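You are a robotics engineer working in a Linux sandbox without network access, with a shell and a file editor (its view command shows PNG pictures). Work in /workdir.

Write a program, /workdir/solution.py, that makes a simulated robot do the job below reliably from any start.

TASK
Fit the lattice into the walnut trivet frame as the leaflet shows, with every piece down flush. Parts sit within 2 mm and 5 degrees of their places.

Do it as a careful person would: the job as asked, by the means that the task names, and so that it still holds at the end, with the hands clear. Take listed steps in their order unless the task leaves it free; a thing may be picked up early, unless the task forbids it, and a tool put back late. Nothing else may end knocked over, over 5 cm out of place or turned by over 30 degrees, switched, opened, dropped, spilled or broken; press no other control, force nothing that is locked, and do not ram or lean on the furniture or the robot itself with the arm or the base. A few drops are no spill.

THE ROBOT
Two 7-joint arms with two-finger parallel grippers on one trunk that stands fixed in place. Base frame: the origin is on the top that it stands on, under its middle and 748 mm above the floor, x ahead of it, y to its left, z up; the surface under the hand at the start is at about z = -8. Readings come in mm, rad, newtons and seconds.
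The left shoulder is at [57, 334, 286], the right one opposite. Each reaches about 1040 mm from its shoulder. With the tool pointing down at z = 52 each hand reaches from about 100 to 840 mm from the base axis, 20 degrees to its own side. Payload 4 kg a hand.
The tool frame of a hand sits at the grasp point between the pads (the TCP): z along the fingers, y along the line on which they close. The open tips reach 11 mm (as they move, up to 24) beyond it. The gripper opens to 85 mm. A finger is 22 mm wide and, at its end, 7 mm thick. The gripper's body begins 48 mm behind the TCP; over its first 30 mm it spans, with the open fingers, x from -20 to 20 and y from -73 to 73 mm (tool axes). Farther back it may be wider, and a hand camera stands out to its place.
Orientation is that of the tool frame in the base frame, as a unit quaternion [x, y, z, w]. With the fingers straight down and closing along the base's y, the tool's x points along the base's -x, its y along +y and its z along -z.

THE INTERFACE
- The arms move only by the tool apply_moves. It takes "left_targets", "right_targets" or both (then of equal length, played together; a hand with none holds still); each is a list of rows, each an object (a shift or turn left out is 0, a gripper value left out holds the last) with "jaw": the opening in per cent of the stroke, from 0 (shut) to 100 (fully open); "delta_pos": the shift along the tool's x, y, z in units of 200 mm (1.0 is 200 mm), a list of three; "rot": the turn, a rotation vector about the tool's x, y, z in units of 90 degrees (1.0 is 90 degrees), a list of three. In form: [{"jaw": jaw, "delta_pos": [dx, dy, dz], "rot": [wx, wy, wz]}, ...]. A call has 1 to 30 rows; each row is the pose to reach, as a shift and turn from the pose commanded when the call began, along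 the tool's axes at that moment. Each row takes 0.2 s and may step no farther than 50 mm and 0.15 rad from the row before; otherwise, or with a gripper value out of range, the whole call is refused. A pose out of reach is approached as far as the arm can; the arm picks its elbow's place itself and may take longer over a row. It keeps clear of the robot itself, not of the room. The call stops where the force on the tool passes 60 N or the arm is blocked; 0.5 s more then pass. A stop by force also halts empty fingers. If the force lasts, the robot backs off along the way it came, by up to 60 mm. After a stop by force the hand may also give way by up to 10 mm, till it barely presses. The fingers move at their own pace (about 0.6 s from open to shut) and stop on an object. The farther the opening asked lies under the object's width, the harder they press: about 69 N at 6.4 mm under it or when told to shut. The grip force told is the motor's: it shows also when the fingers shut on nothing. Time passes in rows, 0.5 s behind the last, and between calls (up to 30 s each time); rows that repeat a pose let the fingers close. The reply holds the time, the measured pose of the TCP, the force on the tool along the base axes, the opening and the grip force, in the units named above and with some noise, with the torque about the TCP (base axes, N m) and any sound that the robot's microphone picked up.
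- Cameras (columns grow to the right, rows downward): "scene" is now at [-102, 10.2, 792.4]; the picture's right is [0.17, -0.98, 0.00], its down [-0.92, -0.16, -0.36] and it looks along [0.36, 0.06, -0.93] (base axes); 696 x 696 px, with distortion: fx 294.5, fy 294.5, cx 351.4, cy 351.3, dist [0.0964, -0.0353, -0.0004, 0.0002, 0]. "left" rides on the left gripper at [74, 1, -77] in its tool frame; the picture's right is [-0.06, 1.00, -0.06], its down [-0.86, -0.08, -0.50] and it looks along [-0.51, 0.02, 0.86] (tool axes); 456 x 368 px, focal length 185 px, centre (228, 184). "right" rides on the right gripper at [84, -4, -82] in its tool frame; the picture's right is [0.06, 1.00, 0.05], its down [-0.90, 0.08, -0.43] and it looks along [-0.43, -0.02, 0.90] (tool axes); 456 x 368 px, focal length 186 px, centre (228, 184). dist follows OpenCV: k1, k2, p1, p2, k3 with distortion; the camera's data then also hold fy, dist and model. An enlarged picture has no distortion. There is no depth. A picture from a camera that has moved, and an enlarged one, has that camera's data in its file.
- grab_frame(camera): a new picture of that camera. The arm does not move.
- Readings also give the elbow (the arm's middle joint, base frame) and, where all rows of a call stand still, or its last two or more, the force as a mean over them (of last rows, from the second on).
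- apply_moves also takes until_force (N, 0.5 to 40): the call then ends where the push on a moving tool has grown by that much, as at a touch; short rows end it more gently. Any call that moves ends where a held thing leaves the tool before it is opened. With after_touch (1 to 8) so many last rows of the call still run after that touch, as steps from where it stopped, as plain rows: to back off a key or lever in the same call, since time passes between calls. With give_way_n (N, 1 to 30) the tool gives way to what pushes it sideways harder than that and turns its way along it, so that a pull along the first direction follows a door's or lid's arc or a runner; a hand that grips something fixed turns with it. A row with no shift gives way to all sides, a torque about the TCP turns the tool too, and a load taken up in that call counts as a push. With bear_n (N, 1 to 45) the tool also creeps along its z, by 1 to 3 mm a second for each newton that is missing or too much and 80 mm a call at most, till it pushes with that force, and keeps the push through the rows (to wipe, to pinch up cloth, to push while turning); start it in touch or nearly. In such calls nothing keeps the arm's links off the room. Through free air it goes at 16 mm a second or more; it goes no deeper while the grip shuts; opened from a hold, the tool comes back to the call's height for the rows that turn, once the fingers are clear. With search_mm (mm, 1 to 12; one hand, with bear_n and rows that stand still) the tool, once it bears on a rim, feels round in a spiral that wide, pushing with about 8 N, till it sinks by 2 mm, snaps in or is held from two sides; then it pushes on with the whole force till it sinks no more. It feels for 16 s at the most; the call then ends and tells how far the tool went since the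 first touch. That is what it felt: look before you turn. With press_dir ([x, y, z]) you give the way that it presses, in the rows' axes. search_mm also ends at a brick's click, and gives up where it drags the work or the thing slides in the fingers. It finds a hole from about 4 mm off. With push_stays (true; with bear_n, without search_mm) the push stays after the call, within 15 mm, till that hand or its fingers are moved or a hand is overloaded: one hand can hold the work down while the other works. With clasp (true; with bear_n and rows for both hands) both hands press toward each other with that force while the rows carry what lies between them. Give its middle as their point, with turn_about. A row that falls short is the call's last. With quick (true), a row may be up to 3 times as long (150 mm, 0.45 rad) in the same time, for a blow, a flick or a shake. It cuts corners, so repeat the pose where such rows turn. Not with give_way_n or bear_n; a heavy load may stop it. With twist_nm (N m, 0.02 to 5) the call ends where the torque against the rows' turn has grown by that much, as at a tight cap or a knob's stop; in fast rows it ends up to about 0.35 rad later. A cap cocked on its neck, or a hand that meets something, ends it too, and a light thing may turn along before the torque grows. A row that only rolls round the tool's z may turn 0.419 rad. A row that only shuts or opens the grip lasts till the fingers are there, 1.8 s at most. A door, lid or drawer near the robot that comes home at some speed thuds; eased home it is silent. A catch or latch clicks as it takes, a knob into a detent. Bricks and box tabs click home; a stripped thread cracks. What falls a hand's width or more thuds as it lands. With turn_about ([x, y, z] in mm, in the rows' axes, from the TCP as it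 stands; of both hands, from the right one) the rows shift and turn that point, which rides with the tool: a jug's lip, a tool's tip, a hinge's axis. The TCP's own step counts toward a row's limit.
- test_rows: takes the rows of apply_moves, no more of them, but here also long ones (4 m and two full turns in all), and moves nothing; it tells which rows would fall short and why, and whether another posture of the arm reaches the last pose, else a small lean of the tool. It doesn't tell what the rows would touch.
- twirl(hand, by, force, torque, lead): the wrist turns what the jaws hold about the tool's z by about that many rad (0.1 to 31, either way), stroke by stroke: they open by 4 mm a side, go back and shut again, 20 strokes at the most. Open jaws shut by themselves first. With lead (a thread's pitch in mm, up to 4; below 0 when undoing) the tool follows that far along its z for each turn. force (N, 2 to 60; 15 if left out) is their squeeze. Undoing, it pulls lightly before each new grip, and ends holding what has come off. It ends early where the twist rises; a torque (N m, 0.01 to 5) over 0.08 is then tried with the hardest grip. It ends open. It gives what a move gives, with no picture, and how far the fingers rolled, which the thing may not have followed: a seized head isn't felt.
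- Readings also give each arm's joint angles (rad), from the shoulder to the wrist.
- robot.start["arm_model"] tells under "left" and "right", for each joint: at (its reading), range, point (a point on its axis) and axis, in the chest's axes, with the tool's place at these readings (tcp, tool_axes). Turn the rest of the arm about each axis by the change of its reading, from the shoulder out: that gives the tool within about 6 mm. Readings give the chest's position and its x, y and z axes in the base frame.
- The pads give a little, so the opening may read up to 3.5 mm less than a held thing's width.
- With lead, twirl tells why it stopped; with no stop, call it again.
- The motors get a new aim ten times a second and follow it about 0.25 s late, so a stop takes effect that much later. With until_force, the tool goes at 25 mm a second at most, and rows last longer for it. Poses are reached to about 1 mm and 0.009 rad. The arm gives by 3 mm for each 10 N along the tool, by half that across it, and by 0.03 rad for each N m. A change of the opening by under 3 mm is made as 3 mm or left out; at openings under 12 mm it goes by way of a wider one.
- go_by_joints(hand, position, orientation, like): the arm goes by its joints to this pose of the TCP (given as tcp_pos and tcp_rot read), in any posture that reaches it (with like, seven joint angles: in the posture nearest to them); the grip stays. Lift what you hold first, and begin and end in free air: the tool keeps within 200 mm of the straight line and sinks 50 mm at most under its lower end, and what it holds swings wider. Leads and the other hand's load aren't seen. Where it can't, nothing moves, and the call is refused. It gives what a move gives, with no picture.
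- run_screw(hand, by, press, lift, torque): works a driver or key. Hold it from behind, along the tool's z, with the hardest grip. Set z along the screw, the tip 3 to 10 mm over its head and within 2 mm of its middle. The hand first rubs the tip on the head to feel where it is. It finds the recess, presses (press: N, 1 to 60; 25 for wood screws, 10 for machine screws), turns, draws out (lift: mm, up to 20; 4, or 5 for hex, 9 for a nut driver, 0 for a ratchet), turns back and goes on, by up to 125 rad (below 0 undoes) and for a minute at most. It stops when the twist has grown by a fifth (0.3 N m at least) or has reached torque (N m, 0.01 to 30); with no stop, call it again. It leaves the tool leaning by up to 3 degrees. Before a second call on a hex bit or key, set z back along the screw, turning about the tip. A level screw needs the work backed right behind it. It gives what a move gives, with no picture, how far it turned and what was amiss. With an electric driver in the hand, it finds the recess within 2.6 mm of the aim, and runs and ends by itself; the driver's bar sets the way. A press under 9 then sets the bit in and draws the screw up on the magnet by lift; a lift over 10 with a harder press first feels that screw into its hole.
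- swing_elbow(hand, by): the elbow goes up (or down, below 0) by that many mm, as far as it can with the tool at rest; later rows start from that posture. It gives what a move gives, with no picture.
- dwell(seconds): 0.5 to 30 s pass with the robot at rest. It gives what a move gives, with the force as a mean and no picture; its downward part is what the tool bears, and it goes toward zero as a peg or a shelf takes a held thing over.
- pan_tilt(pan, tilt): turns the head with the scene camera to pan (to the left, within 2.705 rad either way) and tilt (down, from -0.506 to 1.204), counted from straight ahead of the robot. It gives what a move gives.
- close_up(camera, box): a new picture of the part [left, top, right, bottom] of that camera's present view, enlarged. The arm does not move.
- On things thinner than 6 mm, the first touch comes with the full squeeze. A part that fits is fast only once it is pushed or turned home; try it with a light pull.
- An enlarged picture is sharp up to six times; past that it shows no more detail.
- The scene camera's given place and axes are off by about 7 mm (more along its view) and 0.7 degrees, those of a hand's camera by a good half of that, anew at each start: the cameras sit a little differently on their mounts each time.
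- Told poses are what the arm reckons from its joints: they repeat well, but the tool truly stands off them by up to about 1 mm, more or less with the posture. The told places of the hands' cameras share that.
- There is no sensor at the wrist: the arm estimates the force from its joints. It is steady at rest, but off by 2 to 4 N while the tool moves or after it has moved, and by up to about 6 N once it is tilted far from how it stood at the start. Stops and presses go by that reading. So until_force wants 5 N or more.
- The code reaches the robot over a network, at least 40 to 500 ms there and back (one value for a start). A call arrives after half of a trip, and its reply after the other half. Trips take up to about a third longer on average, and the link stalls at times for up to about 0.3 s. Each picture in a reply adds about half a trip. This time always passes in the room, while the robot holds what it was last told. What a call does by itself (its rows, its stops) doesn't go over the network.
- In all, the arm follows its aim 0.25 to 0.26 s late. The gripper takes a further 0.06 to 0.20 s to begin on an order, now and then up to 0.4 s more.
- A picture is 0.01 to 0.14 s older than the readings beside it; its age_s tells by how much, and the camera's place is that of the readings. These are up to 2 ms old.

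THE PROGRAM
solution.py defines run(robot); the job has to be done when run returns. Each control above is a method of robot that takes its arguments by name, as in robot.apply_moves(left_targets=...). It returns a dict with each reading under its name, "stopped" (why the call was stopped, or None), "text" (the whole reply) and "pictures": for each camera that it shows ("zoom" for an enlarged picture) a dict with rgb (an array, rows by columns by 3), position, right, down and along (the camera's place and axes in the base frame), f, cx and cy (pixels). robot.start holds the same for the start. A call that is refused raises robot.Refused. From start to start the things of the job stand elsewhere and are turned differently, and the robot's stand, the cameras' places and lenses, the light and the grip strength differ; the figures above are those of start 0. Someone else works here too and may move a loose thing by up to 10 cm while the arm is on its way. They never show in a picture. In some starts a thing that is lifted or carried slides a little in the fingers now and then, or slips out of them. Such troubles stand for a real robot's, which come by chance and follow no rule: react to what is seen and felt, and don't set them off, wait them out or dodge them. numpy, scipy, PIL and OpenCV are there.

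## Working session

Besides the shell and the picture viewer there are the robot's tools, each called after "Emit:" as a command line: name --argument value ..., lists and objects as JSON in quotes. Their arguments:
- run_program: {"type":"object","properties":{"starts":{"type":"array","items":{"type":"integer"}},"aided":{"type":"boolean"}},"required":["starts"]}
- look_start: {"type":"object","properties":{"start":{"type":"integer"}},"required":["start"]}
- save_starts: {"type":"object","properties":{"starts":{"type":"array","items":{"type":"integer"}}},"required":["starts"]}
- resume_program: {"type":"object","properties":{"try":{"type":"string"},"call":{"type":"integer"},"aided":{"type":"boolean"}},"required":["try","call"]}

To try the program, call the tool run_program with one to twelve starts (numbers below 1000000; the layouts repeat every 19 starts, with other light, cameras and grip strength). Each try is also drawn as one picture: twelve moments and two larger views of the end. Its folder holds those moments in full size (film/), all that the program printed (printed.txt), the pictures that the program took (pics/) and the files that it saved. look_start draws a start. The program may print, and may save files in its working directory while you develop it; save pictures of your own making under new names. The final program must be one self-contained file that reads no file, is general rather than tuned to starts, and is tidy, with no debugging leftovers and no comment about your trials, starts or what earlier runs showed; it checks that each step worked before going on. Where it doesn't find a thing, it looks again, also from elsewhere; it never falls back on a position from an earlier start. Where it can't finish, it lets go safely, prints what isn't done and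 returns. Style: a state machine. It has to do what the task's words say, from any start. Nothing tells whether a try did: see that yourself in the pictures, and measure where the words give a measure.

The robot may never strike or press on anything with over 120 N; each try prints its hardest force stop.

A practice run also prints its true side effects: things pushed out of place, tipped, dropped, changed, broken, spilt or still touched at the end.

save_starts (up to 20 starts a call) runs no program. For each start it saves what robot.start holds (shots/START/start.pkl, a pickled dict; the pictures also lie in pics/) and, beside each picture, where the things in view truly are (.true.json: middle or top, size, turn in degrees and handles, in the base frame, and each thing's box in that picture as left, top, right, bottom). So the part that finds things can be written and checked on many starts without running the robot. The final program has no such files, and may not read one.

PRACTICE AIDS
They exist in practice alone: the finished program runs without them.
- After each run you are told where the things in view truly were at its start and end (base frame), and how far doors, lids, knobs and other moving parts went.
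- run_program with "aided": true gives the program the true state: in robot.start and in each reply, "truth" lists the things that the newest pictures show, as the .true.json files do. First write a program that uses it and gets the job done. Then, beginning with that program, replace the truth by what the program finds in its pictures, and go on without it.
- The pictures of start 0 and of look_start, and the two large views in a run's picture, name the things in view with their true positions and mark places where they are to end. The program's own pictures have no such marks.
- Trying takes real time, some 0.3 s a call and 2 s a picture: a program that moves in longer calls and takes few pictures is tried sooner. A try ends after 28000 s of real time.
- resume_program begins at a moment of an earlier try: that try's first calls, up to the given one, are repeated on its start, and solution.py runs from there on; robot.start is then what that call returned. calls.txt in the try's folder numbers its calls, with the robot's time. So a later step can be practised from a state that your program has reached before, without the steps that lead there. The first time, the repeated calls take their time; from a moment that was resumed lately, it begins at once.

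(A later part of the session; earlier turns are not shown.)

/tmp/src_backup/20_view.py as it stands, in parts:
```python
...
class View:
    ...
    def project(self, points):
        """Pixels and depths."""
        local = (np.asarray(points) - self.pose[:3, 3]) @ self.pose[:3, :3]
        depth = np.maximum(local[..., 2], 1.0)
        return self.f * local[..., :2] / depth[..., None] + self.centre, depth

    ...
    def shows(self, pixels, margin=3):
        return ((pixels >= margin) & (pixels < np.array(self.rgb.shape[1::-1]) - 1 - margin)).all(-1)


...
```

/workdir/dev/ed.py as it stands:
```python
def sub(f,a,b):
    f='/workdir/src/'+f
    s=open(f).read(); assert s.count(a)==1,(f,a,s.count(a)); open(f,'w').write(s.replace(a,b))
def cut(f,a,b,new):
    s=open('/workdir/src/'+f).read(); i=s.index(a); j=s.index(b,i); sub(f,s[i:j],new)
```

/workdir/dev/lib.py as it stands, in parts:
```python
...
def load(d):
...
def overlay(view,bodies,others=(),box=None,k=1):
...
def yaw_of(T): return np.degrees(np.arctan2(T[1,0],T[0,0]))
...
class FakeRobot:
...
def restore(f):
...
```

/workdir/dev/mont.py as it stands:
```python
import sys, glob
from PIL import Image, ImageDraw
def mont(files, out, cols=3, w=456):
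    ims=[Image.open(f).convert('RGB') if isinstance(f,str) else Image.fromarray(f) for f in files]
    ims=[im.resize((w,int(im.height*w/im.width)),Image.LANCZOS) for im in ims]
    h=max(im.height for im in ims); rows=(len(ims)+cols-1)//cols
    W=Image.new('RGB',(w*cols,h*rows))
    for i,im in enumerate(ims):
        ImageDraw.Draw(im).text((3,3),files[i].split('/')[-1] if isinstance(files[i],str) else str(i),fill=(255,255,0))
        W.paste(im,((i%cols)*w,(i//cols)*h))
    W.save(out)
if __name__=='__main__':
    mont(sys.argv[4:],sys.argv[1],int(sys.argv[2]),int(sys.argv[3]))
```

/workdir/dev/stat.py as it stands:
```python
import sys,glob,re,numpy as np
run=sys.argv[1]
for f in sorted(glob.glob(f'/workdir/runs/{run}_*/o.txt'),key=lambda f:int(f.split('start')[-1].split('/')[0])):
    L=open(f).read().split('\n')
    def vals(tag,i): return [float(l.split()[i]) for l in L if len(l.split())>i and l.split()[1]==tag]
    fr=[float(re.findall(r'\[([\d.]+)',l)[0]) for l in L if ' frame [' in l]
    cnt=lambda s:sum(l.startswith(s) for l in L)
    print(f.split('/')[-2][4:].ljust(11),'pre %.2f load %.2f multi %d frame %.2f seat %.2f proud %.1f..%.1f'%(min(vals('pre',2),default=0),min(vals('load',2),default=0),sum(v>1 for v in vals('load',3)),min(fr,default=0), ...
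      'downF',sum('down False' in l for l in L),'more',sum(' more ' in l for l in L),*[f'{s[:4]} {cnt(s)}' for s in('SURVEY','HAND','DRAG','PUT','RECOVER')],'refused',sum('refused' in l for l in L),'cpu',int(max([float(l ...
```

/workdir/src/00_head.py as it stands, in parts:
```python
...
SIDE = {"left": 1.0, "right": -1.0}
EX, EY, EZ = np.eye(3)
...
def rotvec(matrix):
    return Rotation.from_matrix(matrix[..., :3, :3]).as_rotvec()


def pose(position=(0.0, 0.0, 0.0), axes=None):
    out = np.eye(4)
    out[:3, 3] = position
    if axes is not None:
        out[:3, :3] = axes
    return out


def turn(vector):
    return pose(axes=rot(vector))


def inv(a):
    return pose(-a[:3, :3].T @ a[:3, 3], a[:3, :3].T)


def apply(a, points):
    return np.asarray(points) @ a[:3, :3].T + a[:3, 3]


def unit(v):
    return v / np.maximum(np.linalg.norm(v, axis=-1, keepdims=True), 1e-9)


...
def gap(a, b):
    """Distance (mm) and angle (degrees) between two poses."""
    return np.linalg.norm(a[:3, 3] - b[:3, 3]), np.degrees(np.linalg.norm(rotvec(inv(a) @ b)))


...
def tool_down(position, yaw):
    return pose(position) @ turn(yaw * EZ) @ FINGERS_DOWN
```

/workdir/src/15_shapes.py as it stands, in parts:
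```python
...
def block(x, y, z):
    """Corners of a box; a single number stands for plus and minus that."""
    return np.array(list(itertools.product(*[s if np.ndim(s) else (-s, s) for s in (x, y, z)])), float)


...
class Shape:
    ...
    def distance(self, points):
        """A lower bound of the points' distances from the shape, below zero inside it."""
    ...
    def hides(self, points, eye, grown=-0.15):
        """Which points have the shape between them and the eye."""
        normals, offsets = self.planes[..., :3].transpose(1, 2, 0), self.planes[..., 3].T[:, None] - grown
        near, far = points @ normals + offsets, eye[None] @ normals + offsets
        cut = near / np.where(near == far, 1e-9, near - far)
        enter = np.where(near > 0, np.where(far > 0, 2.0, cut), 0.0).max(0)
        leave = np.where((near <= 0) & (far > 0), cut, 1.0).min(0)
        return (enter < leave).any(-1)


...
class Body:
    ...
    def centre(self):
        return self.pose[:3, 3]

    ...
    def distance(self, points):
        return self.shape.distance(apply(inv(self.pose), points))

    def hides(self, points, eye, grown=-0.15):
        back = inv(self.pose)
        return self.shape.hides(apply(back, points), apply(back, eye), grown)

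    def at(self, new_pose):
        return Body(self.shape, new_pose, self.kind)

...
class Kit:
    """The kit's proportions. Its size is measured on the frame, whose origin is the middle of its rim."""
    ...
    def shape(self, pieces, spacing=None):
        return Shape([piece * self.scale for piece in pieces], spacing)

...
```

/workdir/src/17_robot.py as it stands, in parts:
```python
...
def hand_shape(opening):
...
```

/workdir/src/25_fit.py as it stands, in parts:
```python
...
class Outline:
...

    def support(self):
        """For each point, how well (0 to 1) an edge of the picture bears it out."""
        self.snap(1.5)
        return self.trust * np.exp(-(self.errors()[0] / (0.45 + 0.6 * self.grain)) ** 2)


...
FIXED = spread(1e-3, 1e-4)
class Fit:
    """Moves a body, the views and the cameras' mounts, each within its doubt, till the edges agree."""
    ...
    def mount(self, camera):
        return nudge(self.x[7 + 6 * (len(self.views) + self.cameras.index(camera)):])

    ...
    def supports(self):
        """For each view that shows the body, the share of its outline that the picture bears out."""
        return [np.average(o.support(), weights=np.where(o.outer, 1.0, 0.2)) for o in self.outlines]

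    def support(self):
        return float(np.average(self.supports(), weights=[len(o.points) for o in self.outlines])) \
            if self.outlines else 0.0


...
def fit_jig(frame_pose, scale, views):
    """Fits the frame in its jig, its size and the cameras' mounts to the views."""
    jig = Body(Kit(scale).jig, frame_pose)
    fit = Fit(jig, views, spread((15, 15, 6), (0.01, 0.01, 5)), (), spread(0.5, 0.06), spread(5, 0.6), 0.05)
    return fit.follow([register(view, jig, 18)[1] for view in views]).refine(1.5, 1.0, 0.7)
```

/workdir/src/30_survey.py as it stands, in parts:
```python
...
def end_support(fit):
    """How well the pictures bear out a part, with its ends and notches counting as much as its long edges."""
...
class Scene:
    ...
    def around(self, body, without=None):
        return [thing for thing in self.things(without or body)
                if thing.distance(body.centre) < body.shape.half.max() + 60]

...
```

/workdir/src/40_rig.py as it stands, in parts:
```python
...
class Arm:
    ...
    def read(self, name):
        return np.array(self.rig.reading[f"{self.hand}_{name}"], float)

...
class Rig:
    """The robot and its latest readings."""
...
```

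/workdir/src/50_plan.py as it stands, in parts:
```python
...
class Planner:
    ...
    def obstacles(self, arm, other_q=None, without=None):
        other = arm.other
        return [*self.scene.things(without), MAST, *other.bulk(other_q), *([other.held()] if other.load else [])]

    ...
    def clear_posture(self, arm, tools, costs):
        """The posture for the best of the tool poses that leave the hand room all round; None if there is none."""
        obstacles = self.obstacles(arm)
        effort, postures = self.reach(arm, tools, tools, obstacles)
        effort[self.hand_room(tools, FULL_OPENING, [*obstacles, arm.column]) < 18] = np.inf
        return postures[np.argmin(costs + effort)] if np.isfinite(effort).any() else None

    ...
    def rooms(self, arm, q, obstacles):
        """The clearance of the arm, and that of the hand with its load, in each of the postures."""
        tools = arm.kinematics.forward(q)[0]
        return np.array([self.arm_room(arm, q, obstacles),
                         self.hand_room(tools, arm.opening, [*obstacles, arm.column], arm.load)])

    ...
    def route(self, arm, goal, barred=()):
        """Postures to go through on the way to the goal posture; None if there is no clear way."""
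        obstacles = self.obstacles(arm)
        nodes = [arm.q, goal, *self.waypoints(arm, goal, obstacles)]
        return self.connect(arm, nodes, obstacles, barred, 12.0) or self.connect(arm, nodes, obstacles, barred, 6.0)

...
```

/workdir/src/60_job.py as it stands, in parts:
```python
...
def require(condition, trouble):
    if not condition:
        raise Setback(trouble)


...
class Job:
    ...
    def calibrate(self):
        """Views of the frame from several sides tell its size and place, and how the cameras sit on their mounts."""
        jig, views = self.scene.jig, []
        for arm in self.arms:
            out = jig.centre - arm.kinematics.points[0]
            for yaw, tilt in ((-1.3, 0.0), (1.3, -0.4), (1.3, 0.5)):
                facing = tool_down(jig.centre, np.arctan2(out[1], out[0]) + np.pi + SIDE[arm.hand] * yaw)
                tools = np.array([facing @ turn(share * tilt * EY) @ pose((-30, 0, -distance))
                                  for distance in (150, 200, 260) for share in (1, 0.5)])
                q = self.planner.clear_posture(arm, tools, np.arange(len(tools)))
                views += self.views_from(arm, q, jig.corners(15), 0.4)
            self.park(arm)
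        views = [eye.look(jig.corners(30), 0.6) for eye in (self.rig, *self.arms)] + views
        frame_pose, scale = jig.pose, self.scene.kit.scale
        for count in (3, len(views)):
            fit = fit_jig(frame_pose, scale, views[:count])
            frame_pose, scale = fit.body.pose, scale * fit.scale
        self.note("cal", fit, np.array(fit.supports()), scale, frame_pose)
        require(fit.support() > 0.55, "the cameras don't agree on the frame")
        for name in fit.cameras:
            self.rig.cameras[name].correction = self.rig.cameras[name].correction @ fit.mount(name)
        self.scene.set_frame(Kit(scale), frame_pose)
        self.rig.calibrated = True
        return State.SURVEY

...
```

```bash
cd /workdir && python3 dev/stat.py 025; sed -n 1,62p runs/025_start74/o.txt | cut -c1-200
```

```text
start28     pre 0.79 load 0.70 multi 2 frame 0.69 seat 0.69 proud -0.2..0.1 downF 0 more 0 SURV 2 HAND 1 DRAG 0 PUT 0 RECO 0 refused 0 cpu 9
start29     pre 0.77 load 0.72 multi 3 frame 0.68 seat 0.78 proud -0.4..0.3 downF 33 more 0 SURV 3 HAND 2 DRAG 0 PUT 1 RECO 3 refused 0 cpu 14
start32     pre 0.76 load 0.68 multi 1 frame 0.70 seat 0.82 proud -0.3..0.2 downF 0 more 0 SURV 2 HAND 2 DRAG 0 PUT 0 RECO 0 refused 0 cpu 9
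start36     pre 0.84 load 0.76 multi 0 frame 0.67 seat 0.81 proud -0.6..0.2 downF 0 more 0 SURV 4 HAND 1 DRAG 1 PUT 0 RECO 1 refused 0 cpu 14
start47     pre 0.77 load 0.69 multi 2 frame 0.74 seat 0.63 proud -0.9..0.2 downF 3 more 0 SURV 2 HAND 1 DRAG 0 PUT 0 RECO 0 refused 0 cpu 25
start48     pre 0.80 load 0.71 multi 3 frame 0.71 seat 0.77 proud -0.2..0.2 downF 0 more 0 SURV 3 HAND 1 DRAG 0 PUT 0 RECO 1 refused 0 cpu 12
start51     pre 0.81 load 0.70 multi 5 frame 0.63 seat 0.77 proud -0.5..0.5 downF 1 more 0 SURV 4 HAND 5 DRAG 0 PUT 0 RECO 2 refused 0 cpu 11
start55     pre 0.79 load 0.76 multi 0 frame 0.63 seat 0.72 proud -0.4..0.2 downF 0 more 0 SURV 2 HAND 1 DRAG 0 PUT 0 RECO 0 refused 2 cpu 11
start66     pre 0.81 load 0.75 multi 0 frame 0.69 seat 0.71 proud -0.7..0.2 downF 0 more 0 SURV 3 HAND 2 DRAG 0 PUT 0 RECO 1 refused 0 cpu 23
start67     pre 0.78 load 0.67 multi 4 frame 0.68 seat 0.81 proud -0.5..0.2 downF 3 more 0 SURV 3 HAND 0 DRAG 0 PUT 0 RECO 1 refused 0 cpu 9
start70     pre 0.79 load 0.71 multi 1 frame 0.70 seat 0.80 proud -0.2..0.3 downF 0 more 0 SURV 2 HAND 2 DRAG 0 PUT 0 RECO 0 refused 0 cpu 9
start74     pre 0.74 load 0.39 multi 19 frame 0.20 seat 0.55 proud -0.4..0.1 downF 86 more 24 SURV 6 HAND 1 DRAG 0 PUT 3 RECO 11 refused 3 cpu 167
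FIND_FRAME t=0
  000 first 0.80 <492.4 75.4 -6.1|0.0 0.0 5.0> [626.01 426.76] <464.0 277.1 -6.2|-0.0 0.0 -0.0> F [ 0. -1. -2.] w 85.2
STAND_BACK t=4
  001 rest [-0.14  0.21  0.    1.28 -0.11  1.68 -0.93] <454.0 349.4 415.0|151.3 87.8 -6.1> F [ 0. -1. -2.] w 85.2
  002 rest [-0.69  0.3   0.    1.3  -0.5   1.84  0.53] <420.1 -441.2 418.3|-146.9 7.5 -3.2> F [ 0. -1. -2.] w 85.2
CALIBRATE t=30
  003 cal [0.79 0.72 0.91 0.84 0.9 ] 0.98 <493.8 66.4 31.7|-0.0 -0.0 4.5> F [ 0. -1. -2.] w 85.2
SURVEY t=98
  004 survey [0.78 0.44 0.69] 7 F [ 0. -1. -2.] w 85.2
  005 more 8 F [-0. -3. -0.] w 85.2
  006 more 8 F [ 0. -3. -0.] w 85.2
  007 more 5 F [-0. -2. -2.] w 85.2
  008 more 7 F [ 0.  0. -2.] w 85.2
  parts s[ 233 -106   13] s[231 -56  13] s[ 272 -199   12] s[229  -7  14] r[825 106  14] c[ 630 -153    3] r[748 198   5]
  cpu 142
CHOOSE t=312
  -> far lower strip left [ 233. -106.   13.] cost 0.1 off 0 lean 0 w 6 open 20
PICK t=312
  010 pre 0.74 <1.7 -1.1 -0.8|0.1 -1.0 -0.1> F [ 1.  0. -1.] w 20.4
  011 at <0.4 -0.0 0.5|0.2 -0.2 -0.1> F [ 0. -1. -1.] w 20.4
INSPECT t=356
  012 load 0.79 1 <-0.9 0.3 0.7|0.3 1.0 0.1> F [ 0. -0. -1.] w 6.0
INSERT t=356
  013 frame [0.25 0.76 0.65] <-2.7 2.3 0.9|0.1 0.0 0.0> F [-0. -2. -1.] w 6.0
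  014 load 0.45 110 <-3.3 0.3 -0.8|-0.0 3.0 -0.6> F [-0. -2. -1.] w 6.0
  !! Setback("the part isn't seen in the fingers") 
RECOVER t=362
INSPECT t=370
  015 load 0.78 1 <0.0 -0.0 0.6|-0.1 -0.1 -0.1> F [ 1. -1. -2.] w 6.0
INSERT t=370
  016 frame [0.22 0.76 0.65] <-2.0 2.6 0.8|0.1 0.0 0.0> F [-1. -1.  0.] w 6.0
  017 load 0.51 110 <-2.7 0.7 1.0|0.1 1.6 -0.4> F [-1. -1.  0.] w 6.0
  018 down False <0.0 0.0 -0.5|0.0 0.0 0.0> <1.4 -0.1 -14.2|-0.0 1.0 -0.0> F [-0. -2. -0.] w 6.0
  019 down False <0.0 0.0 -0.5|0.0 0.0 0.0> <3.0 0.4 -14.4|-0.0 0.8 -0.1> F [-1.  0.  0.] w 6.0
  020 down False <0.0 0.0 -0.5|0.0 0.0 0.0> <0.0 0.5 -14.5|0.1 0.7 -0.4> F [-0. -1.  1.] w 6.0
  021 down False <0.0 0.0 -0.5|0.0 0.0 0.0> <1.2 -0.7 -14.8|-0.1 0.3 -0.5> F [ 0. -0.  0.] w 6.0
  022 down False <0.0 0.0 -0.5|0.0 0.0 0.0> <1.7 1.5 -14.5|-0.1 0.6 -0.1> F [-1. -2. -0.] w 6.0
  023 down False <0.0 0.0 -0.5|0.0 0.0 0.0> <2.6 1.2 -14.2|0.0 0.6 -0.1> F [ 0. -2.  1.] w 6.0
  024 down False <0.0 0.0 -0.5|0.0 0.0 0.0> <3.0 -0.7 -14.2|-0.2 0.6 -0.3> F [ 2. -3.  0.] w 6.0
  025 down False <0.0 0.0 -0.5|0.0 0.0 0.0> <0.5 -1.0 -14.1|-0.2 0.6 -0.4> F [-1. -2.  0.] w 6.0
  026 down False <0.0 0.0 -0.5|0.0 0.0 0.0> <0.8 1.8 -13.5|-0.1 0.6 -0.1> F [ 1. -2. -0.] w 6.0
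  027 down False <0.0 0.0 -0.5|0.0 0.0 0.0> <-1.2 -0.1 -14.1|-0.2 0.1 -0.1> F [ 2. -2. -1.] w 6.0
  028 down False <0.0 0.0 -0.5|0.0 0.0 0.0> <3.8 -0.3 -13.8|0.0 0.1 -0.3> F [-1. -1.  1.] w 6.0
  !! Setback("the part doesn't go into its seat") 
RECOVER t=414
INSPECT t=416
  029 load 0.81 1 <1.3 -0.4 0.1|-0.2 -2.8 0.3> F [-0. -1. -2.] w 6.0
INSERT t=416
  030 frame [0.23 0.76 0.65] <-1.9 3.1 1.1|0.1 0.0 -0.2> F [-0. -2. -1.] w 6.0
  031 load 0.62 110 <-0.5 0.5 2.5|0.1 -0.2 -0.2> F [-0. -2. -1.] w 6.0
  032 down False <-0.0 -0.0 -0.5|0.0 0.0 0.0> <0.9 0.7 -19.6|-0.1 0.8 -0.2> F [ 1. -1.  0.] w 6.0
  033 down False <-0.0 -0.0 -0.5|0.0 0.0 0.0> <2.3 0.7 -19.7|-0.2 0.7 -0.1> F [ 1. -0.  0.] w 6.0
  034 down False <-0.0 -0.0 -0.5|0.0 0.0 0.0> <-1.7 0.5 -19.0|-0.4 1.0 -0.3> F [-0. -2.  0.] w 6.0
  035 down False <-0.0 -0.0 -0.5|0.0 0.0 0.0> <0.9 -0.9 -20.3|-0.2 0.1 0.1> F [ 0. -1. -3.] w 6.0
  036 down False <-0.0 -0.0 -0.5|0.0 0.0 0.0> <0.7 2.0 -18.9|-0.2 0.2 0.2> F [ 0.  0. -2.] w 6.0
  037 down False <-0.0 -0.0 -0.5|0.0 0.0 0.0> <2.1 1.8 -19.5|-0.2 0.7 0.1> F [-1. -0. -0.] w 6.0
  038 down False <-0.0 -0.0 -0.5|0.0 0.0 0.0> <1.4 -0.9 -20.3|-0.1 0.1 0.1> F [-0. -1. -0.] w 6.0
  039 down False <-0.0 -0.0 -0.5|0.0 0.0 0.0> <-0.7 -0.8 -20.3|-0.2 0.2 0.1> F [ 0.  0. -0.] w 6.0
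  040 down False <-0.0 -0.0 -0.5|0.0 0.0 0.0> <-1.0 1.3 -1.7|-0.1 0.2 0.1> F [ 1. -2. -1.] w 6.0
PRESS t=458
  041 press <0.5 0.9 -0.7|0.1 0.0 0.0> F [-2. -1.  0.] w 12.7
  042 press <-0.4 0.0 -0.8|0.2 0.0 0.0> F [-1. -3.  1.] w 12.7
```

```bash
cd /workdir && cat > /tmp/a.py <<'P'
exec(open('/workdir/dev/lib.py').read())
job,D=restore('runs/025_start74/n003_cal.pkl'); P=job.planner; sc=job.scene; jig=sc.jig
print([v['camera'] for v in D['views']])
print('holders',[(h.centre.round(),round(yaw_of(h.pose))) for h in sc.holders],'leaf',sc.leaflet.centre,sc.leaflet.shape.half)
for arm in job.arms:
    out = jig.centre - arm.kinematics.points[0]
    print(arm.hand,arm.q,arm.rest,P.rooms(arm,arm.q[None],P.obstacles(arm)).ravel())
    for yaw, tilt in ((-1.3, 0.0), (1.3, -0.4), (1.3, 0.5)):
        facing = tool_down(jig.centre, np.arctan2(out[1], out[0]) + np.pi + SIDE[arm.hand] * yaw)
        tools = np.array([facing @ turn(share * tilt * EY) @ pose((-30, 0, -distance)) for distance in (150, 200, 260) for share in (1, 0.5)])
        q = P.clear_posture(arm, tools, np.arange(len(tools)))
        r=q is not None and P.route(arm,q)
        print('  ',q,r and len(r))
P
python3 /tmp/a.py; head -40 runs/025_start74/calls.txt | cut -c1-150
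```

```text
['scene', 'left', 'right', 'left', 'left', 'left', 'right', 'right', 'right']
holders [(array([235., -79.,  -6.]), 3), (array([782.,  50.,  -6.]), 10)] leaf [464.   277.07  -6.21] [206.29  94.48 130.38]
left [-0.13  0.21  0.01  1.28 -0.11  1.68 -0.92] [-0.14  0.21  0.    1.28 -0.11  1.68 -0.93] [30. 20.]
   [ 0.48  0.56  0.    1.52 -0.    1.06  1.36] 1
   [ 0.28  0.73  0.    1.28 -0.35  1.35 -0.92] 1
   [ 1.03  0.66 -0.    1.6   0.56  1.07 -2.12] 1
right [-0.69  0.3   0.01  1.3  -0.5   1.84  0.53] [-0.69  0.3   0.    1.3  -0.5   1.84  0.53] [30. 20.]
   [0.69 0.75 0.   1.16 0.   1.23 1.35] 1
   [ 0.52  0.94  0.    0.85 -0.35  1.55 -1.03] 1
   [ 1.17  0.81 -0.    1.29  0.54  1.18 -1.97] 1
1 1.3 s apply_moves
2 3.1 s apply_moves
3 4.5 s pan_tilt
4 4.7 s grab_frame
5 5.2 s close_up
6 5.6 s close_up
7 6.0 s close_up
8 6.4 s close_up
9 6.8 s close_up
10 7.3 s close_up
11 7.7 s close_up
12 8.1 s close_up
13 8.6 s close_up
14 23.8 s go_by_joints
15 30.4 s go_by_joints
16 38.1 s go_by_joints
17 38.4 s close_up
18 38.8 s close_up
19 39.2 s close_up
20 39.6 s close_up
21 40.0 s close_up
22 40.4 s close_up
23 48.2 s go_by_joints
24 48.5 s close_up
25 48.9 s close_up
26 49.3 s close_up
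27 49.7 s close_up
28 50.1 s close_up
29 50.5 s close_up
30 55.2 s go_by_joints
31 55.5 s close_up
32 55.9 s close_up
33 56.3 s close_up
34 56.7 s close_up
35 57.1 s close_up
36 57.6 s close_up
37 58.0 s close_up
38 58.4 s close_up
39 58.9 s close_up
40 63.5 s go_by_joints
```

```bash
cd /workdir && cat > /tmp/a.py <<'P'
exec(open('/workdir/dev/lib.py').read())
job,D=restore('runs/025_start74/n003_cal.pkl'); P=job.planner; sc=job.scene; jig=sc.jig
for v,u in zip(D['V'],D['VF']): 
    d=inv(v.pose)@u.pose; print(v.camera,d[:3,3],np.degrees(rotvec(d)))
ims=[cv2.resize(overlay(v,[jig]),(430,350),interpolation=cv2.INTER_AREA) for v in D['V']]
cv2.imwrite('/tmp/m.png',np.vstack([np.hstack(ims[i:i+3]) for i in (0,3,6)])[...,::-1])
P
python3 /tmp/a.py
```

```text
scene [-0.15  0.62 -7.75] [-0.41 -0.03  0.56]
left [0. 0. 0.] [0. 0. 0.]
right [ 0.28 -2.61 -2.78] [ 0.22  0.25 -0.5 ]
left [0. 0. 0.] [0. 0. 0.]
left [0. 0. 0.] [0. 0. 0.]
left [0. 0. 0.] [0. 0. 0.]
right [ 0.04 -2.24 -3.41] [ 0.19  0.19 -0.48]
right [ 0.16 -2.68 -2.83] [ 0.23  0.23 -0.51]
right [-0.06 -2.45 -3.09] [ 0.21  0.21 -0.52]
```

View /tmp/m.png

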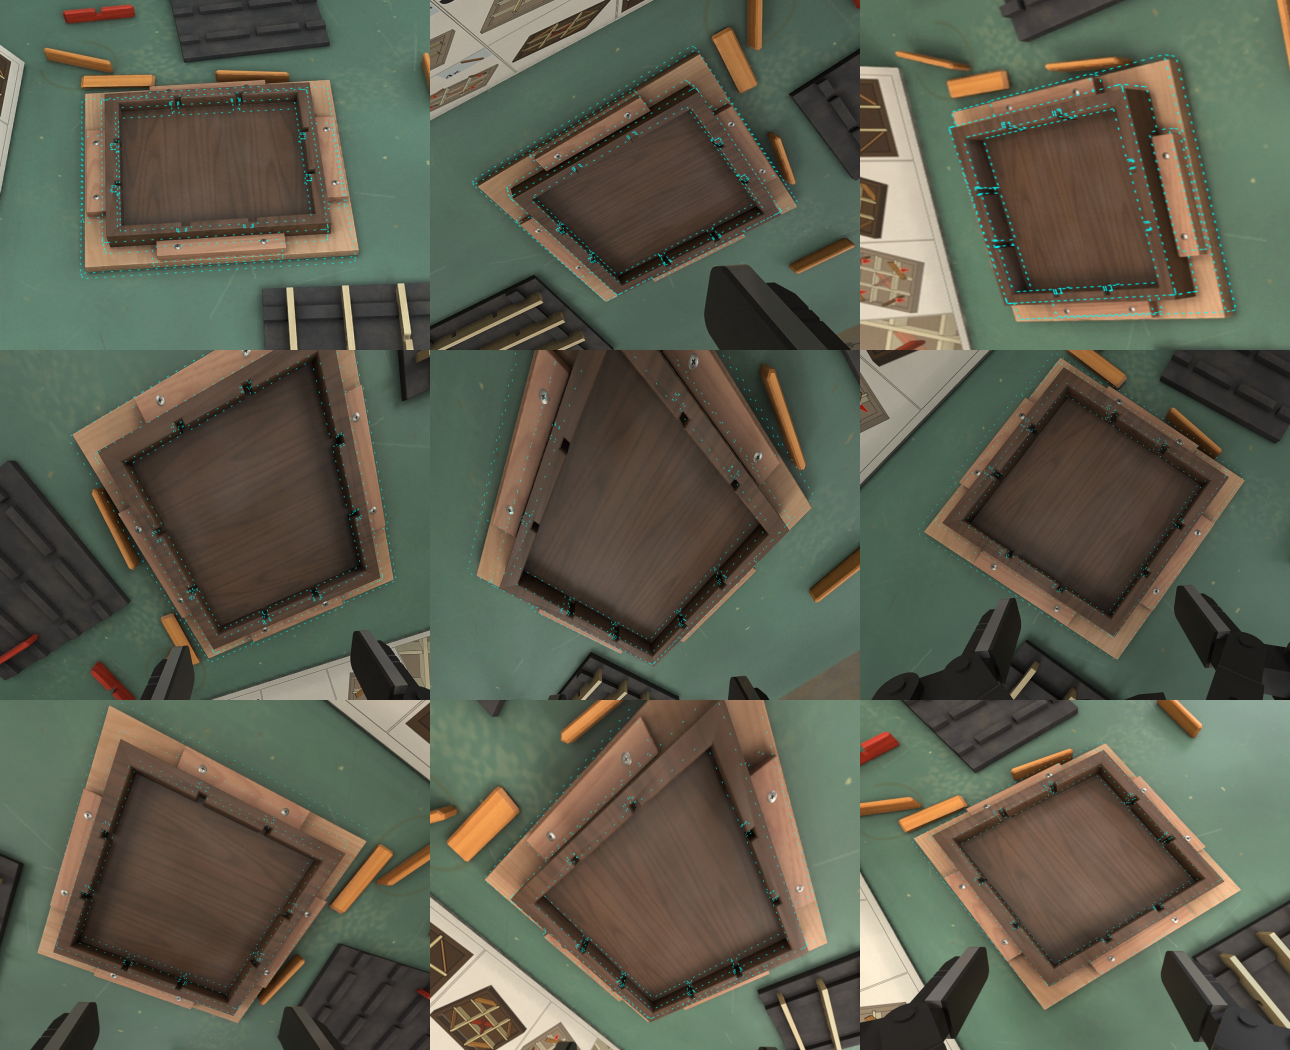

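```bash
cd /workdir && cat > /tmp/a.py <<'P'
exec(open('/workdir/dev/lib.py').read())
rows=[]
for f in sorted(glob.glob('runs/*/start.pkl')+glob.glob('shots/*/start.pkl')):
    S=pickle.load(open(f,'rb'))
    if 'arm_model' not in S or len(S['pictures'])<3: continue
    for a in Rig(FakeRobot(S)).arms.values():
        rows.append((*a.mount[:3,3],*a.mount[:3,2],hand_shape(85).distance(a.mount[:3,3])))
        if '025_start74' in f or '025_start29' in f: print(f,a.hand,np.array(rows[-1]))
R=np.unique(np.round(rows,2),axis=0); print(len(R)); print(R.min(0),R.max(0),R.mean(0),R.std(0),sep='\n'); print(np.sort(R[:,-1])[:10])
P
python3 /tmp/a.py
```

```text
runs/025_start29/start.pkl left [ 84.79   2.77 -81.2   -0.37   0.03   0.93   8.93]
runs/025_start29/start.pkl right [ 74.2    2.3  -79.7   -0.35   0.07   0.93  14.14]
runs/025_start74/start.pkl left [ 79.6   -5.5  -84.    -0.45   0.04   0.89   8.18]
runs/025_start74/start.pkl right [ 75.5   -4.   -81.8   -0.36   0.02   0.93  11.71]
124
[ 73.26  -6.5  -85.1   -0.51  -0.07   0.86   5.77]
[ 85.8    7.   -77.1   -0.35   0.07   0.94  16.39]
[ 79.83   0.5  -80.97  -0.42   0.01   0.91  10.93]
[3.13 3.82 2.21 0.05 0.04 0.02 2.72]
[5.77 6.55 6.56 6.65 6.88 6.9  6.99 7.   7.05 7.11]
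```

```bash
cd /workdir && cat > /tmp/e.py <<'P'
exec(open('/workdir/dev/ed.py').read())
sub('15_shapes.py','''        """Which points have the shape between them and the eye."""''','''        """Which points have the shape between them and the eye; what is right at the eye is its own housing."""''')
sub('15_shapes.py','''        return (enter < leave).any(-1)''','''        return (enter < np.minimum(leave, 1 - 30 / np.linalg.norm(points - eye, axis=1, keepdims=True))).any(-1)''')
sub('25_fit.py','''    def support(self):
        return float(np.average(self.supports(), weights=[len(o.points) for o in self.outlines])) \\
            if self.outlines else 0.0
''','''    def support(self, camera=None):
        weights = [len(outline.points) * (camera in (None, outline.view.camera)) for outline in self.outlines]
        return float(np.average(self.supports(), weights=weights)) if any(weights) else 0.0
''')
sub('60_job.py','''require(fit.support() > 0.55, "the cameras''','''require(min(map(fit.support, self.rig.cameras)) > 0.55, "the cameras''')
P
python3 /tmp/e.py; cat > /tmp/a.py <<'P'
exec(open('/workdir/dev/lib.py').read())
job,D=restore('runs/025_start74/n003_cal.pkl'); sc=job.scene
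views=D['V']
for v in views[3:]:
    a=job.rig.arms[v.camera]; v.blockers=[Body(hand_shape(85),v.told@inv(a.mount))]
F=pickle.load(open('runs/025_start74/n000_first.pkl','rb'))
fp,s=F['frame'],F['scale']
for c in (3,9):
    fit=fit_jig(fp,s,views[:c]); fp,s=fit.body.pose,s*fit.scale
    print(np.array(fit.supports()),s,fp[:3,3],[(n,round(fit.support(n),2),fit.mount(n)[:3,3]) for n in fit.cameras])
P
python3 /tmp/a.py; grep -n -A62 "left upper strip" runs/025_start29/o.txt | grep -v "down False" | cut -c1-150 | head -50
```

```text
[0.8  0.84 0.71] 0.9762157973246404 [492.76  64.3   30.13] [('left', 0.84, array([-0.14,  1.71, -2.94])), ('right', 0.71, array([ 1.7 , -2.4 ,  3.32])), ('scene', 0.8, array([ 0.31,  0.62, -0.46]))]
[0.8  0.84 0.73 0.88 0.91 0.89 0.9  0.84 0.9 ] 0.9822956012888325 [493.71  66.35  31.73] [('left', 0.88, array([ 0.28,  0.71, -9.5 ])), ('right', 0.84, array([ 0.16, -2.46, -2.77])), ('scene', 0.8, array([-0.68,  0.49, -6.92]))]
60:  -> left upper strip right [ 691. -124.    0.] cost 0.1 off 0 lean -0 w 6 open 20
61-PICK t=267
62-  033 pre 0.94 <0.1 0.4 0.2|0.1 -0.0 0.0> F [ 1. -0. -0.] w 19.6
63-  034 at <-0.1 -0.2 0.6|0.2 0.0 -0.0> F [-0. -1.  2.] w 19.6
64-INSPECT t=288
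65-  035 load 0.73 1 <0.2 0.3 0.4|0.2 0.0 -0.1> F [ 0.  1. -0.] w 5.9
66-INSERT t=288
67-  036 frame [0.78 0.76 0.72] <-0.8 1.1 -0.6|0.0 0.0 -0.0> F [-1.  0.  1.] w 5.9
68-  037 load 0.72 110 <-0.2 -0.4 -0.4|-0.1 -0.0 -0.0> F [-1.  0.  1.] w 5.9
80-  !! Setback("the part doesn't go into its seat") 
81-RECOVER t=330
82-INSPECT t=331
83-  049 load 0.76 1 <0.2 0.3 -0.1|0.2 0.0 -0.0> F [-1.  1.  1.] w 5.9
84-INSERT t=331
85-  050 frame [0.82 0.76 0.73] <-0.6 1.1 -0.2|-0.0 0.0 -0.0> F [-0.  2. -0.] w 5.9
86-  051 load 0.76 1 <-0.2 -0.0 0.3|0.1 -0.0 0.0> F [-0.  2. -0.] w 5.9
98-  !! Setback("the part doesn't go into its seat") 
99-RECOVER t=368
100-INSPECT t=369
101-  063 load 0.78 1 <0.1 -0.4 0.3|-0.1 0.0 0.0> F [-2.  2. -1.] w 5.9
102-INSERT t=369
103-  064 frame [0.81 0.78 0.72] <0.4 1.2 -0.2|0.0 0.1 -0.0> F [-1.  0.  1.] w 5.9
104-  065 load 0.72 110 <-0.5 0.2 -0.2|0.2 -0.1 0.0> F [-1.  0.  1.] w 5.9
116-  !! Setback("the part doesn't go into its seat") 
117-RECOVER t=407
118-PUT_DOWN t=409
119-SURVEY t=420
120-  077 survey [0.79 0.77 0.76] 8 F [-2.  2.  1.] w 85.1
121-  parts s[792  29   9] s[336 302   0] r[223 -14   9] c[454 192   0] c[125  -9   0] c[349 -72   0] r[ 196 -197    0] c[ 280 -112    0]
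122-  cpu 11
--
124:  -> left upper strip left [792.  29.   9.] cost 0.6 off 0 lean 15 w 6 open 20
125-PICK t=431
126-  079 pre 0.95 <0.2 0.0 0.3|0.1 0.1 -0.0> F [-1. -1. -1.] w 20.4
127-  080 at <-0.5 0.7 0.7|0.2 -0.1 0.1> F [-0. -0.  0.] w 20.4
128-INSPECT t=466
129-  081 load 0.92 1 <0.5 -0.0 -0.7|-0.1 -0.3 0.0> F [-0. -0. -1.] w 5.9
130-INSERT t=466
131-  082 frame [0.86 0.77 0.72] <0.1 0.6 -0.0|-0.0 0.0 0.0> F [-1. -0.  0.] w 5.9
132-  083 load 0.82 1 <-0.0 -0.1 0.5|-0.1 -0.0 0.0> F [-1. -0.  0.] w 5.9
133-  084 down True <0.1 0.0 -0.5|0.0 0.0 0.0> <-0.4 -0.3 -0.4|-0.1 0.2 0.2> F [ 1. -0.  1.] w 5.9
134-PRESS t=482
135-  085 press <0.2 -0.2 -0.6|-0.0 0.2 0.2> F [-4.  1. 10.] w 13.3
136-  086 press <-0.5 -0.3 -0.7|-0.2 -0.0 0.2> F [-1. -0. -0.] w 12.9
137-  087 press <-0.1 -0.0 -0.8|-0.2 -0.0 0.2> F [-1.  1.  1.] w 12.9
138-  088 frame [0.71 0.74] <-0.3 0.3 0.3|0.0 0.0 -0.1> F [ 0. -1. -1.] w 12.9
139-  089 seated 0.97 0.20 <0.1 -0.5 0.0|0.1 0.0 -0.0> F [ 0. -1. -1.] w 12.9
140-CHOOSE t=502
141-  -> right upper strip left [336. 302.   0.] cost 9.4 off -46 lean -0 w 6 open 20
142-PICK t=502
```

```bash
cd /workdir && sed -n 69,72p runs/025_start29/o.txt; python3 dev/mont.py /tmp/m.png 1 1400 runs/025_start29/n033_pre.jpg runs/025_start29/n035_load.jpg runs/025_start29/n037_load.jpg
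```

```text
  038 down False <0.0 -0.0 -0.5|0.0 0.0 0.0> <0.8 0.2 -17.8|0.1 -0.1 0.0> F [-1.  1. -0.] w 5.9
  039 down False <0.0 -0.0 -0.5|0.0 0.0 0.0> <-0.7 -0.3 -9.8|0.1 -0.1 0.0> F [0. 2. 0.] w 5.9
  040 down False <0.0 -0.0 -0.5|0.0 0.0 0.0> <1.7 0.2 -9.9|0.1 -0.1 0.0> F [-1.  1.  1.] w 5.9
  041 down False <0.0 -0.0 -0.5|0.0 0.0 0.0> <-0.2 -1.1 -9.9|0.1 -0.1 0.0> F [0. 1. 1.] w 5.9
```

View /tmp/m.png

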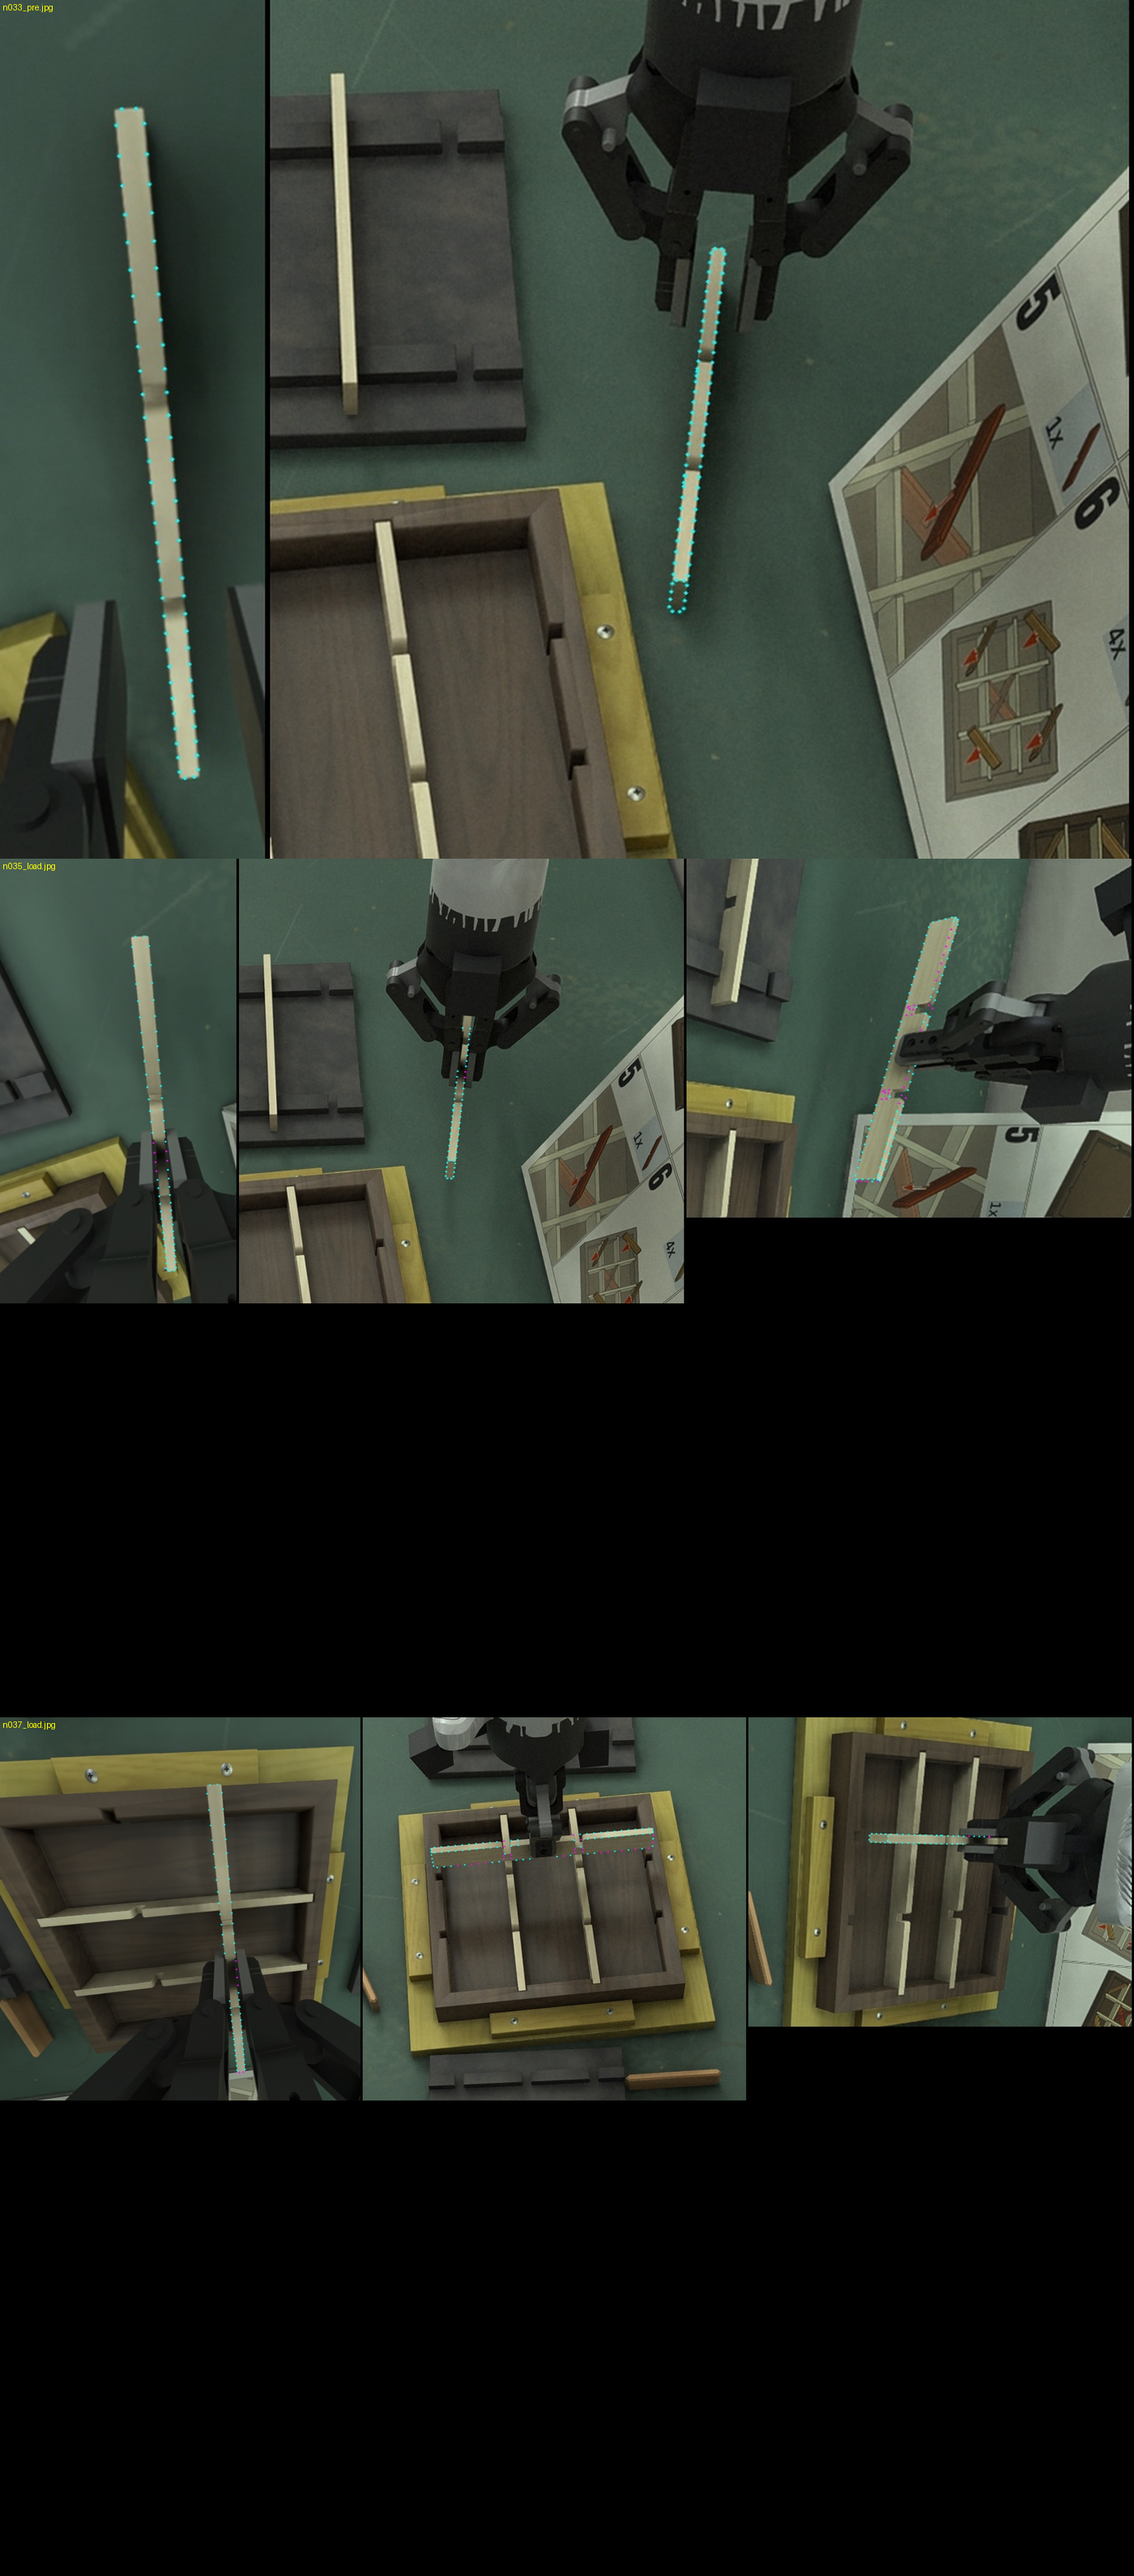

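```bash
cd /workdir && grep -n "own housing" src/15_shapes.py | cut -c1-60; cat > dev/notch.py <<'P'
exec(open('/workdir/dev/lib.py').read())
from multiprocessing import Pool
def old_score(fit):
    half = fit.body.shape.half
    middle = half[0] * Kit.PITCH / 2 / Kit.STRIP if fit.body.kind == "strip" else 0.0
    return sum((o.support() - 0.4)[np.abs(np.abs(o.points[:, 0]) - middle) < 1.7 * half[1]].sum() for o in fit.outlines)
def samples(part,views,others):
    length,thick,height=part.shape.half; out=[]
    middles=(0.0,) if part.kind=='red' else np.array([1,-1])*length*Kit.PITCH/2/Kit.STRIP
    for vi,view in enumerate(views):
        eye=view.pose[:3,3]
        for middle,side,face in itertools.product(middles,(1,-1),(0,1,-1)):
            xs=middle+np.arange(-9,9.1,0.75)
            local=block(xs,(face*thick,),side*height*np.array([.4,.55,.7])) if face else block(xs,(-1,0,1),(side*height,))
            normal=part.pose[:3,:3]@(face*EY if face else side*EZ)
            pts=apply(part.pose,local); facing=unit(eye-pts.mean(0))@normal
            px,depth=view.project(pts)
            if facing<0.1 or not view.shows(px).all() or any(o.hides(pts,eye).any() for o in (*others,*view.blockers)): continue
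            col=cv2.remap(view.rgb,np.float32(px).reshape(-1,3,2),None,cv2.INTER_LINEAR).mean(1)
            out.append((vi,side,face,facing,depth.mean()/view.f,col))
    return out
def one(f):
    cv2.setNumThreads(1); res=[]
    try: job,D=restore(f)
    except Exception as e: return []
    sc=job.scene; tag=f.split('_')[-1][:-4]
    if tag=='survey':
        n=int(os.path.basename(f)[1:4]); g=os.path.dirname(f)+'/n%03d_scene.pkl'%(n+1)
        if not os.path.exists(g): return []
        sc=restore(g)[0].scene; items=[(p,sc.around(p)) for p in sc.loose if p.kind!='cherry']
    else:
        if D['kind']=='cherry': return []
        p=Body(sc.kit.parts[D['kind']],D['end'],D['kind'])
        items=[(p,[t for t in sc.around(p) if gap(t.pose,p.pose)[0]>8] if tag=='pre' else [])]
    for p,others in items:
        a,b=[Fit(p.at(p.pose@turn(fl*EX)),D['VF'],FIXED,others,FIXED) for fl in (0,np.pi)]
        res.append(dict(f=f,tag=tag,kind=p.kind,at=p.centre.round(),sup=end_support(a),old=old_score(a)-old_score(b),s=samples(p,D['VF'],others)))
    return res
if __name__=='__main__':
    F=[f for r in ('017','019','020','024','025') for t in ('pre','load','survey') for f in sorted(glob.glob(f'/workdir/runs/{r}_*/n*_{t}.pkl')) if 'start74' not in f]
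    R=[x for r in Pool(2).imap(one,F,8) for x in r]; pickle.dump(R,open('/tmp/notch.pkl','wb')); print(len(F),len(R))
P
time python3 dev/notch.py
```

```text
55:        """Which points have the shape between them and t
1245 958
real	2m23.331s
user	4m39.448s
sys	0m2.191s
```

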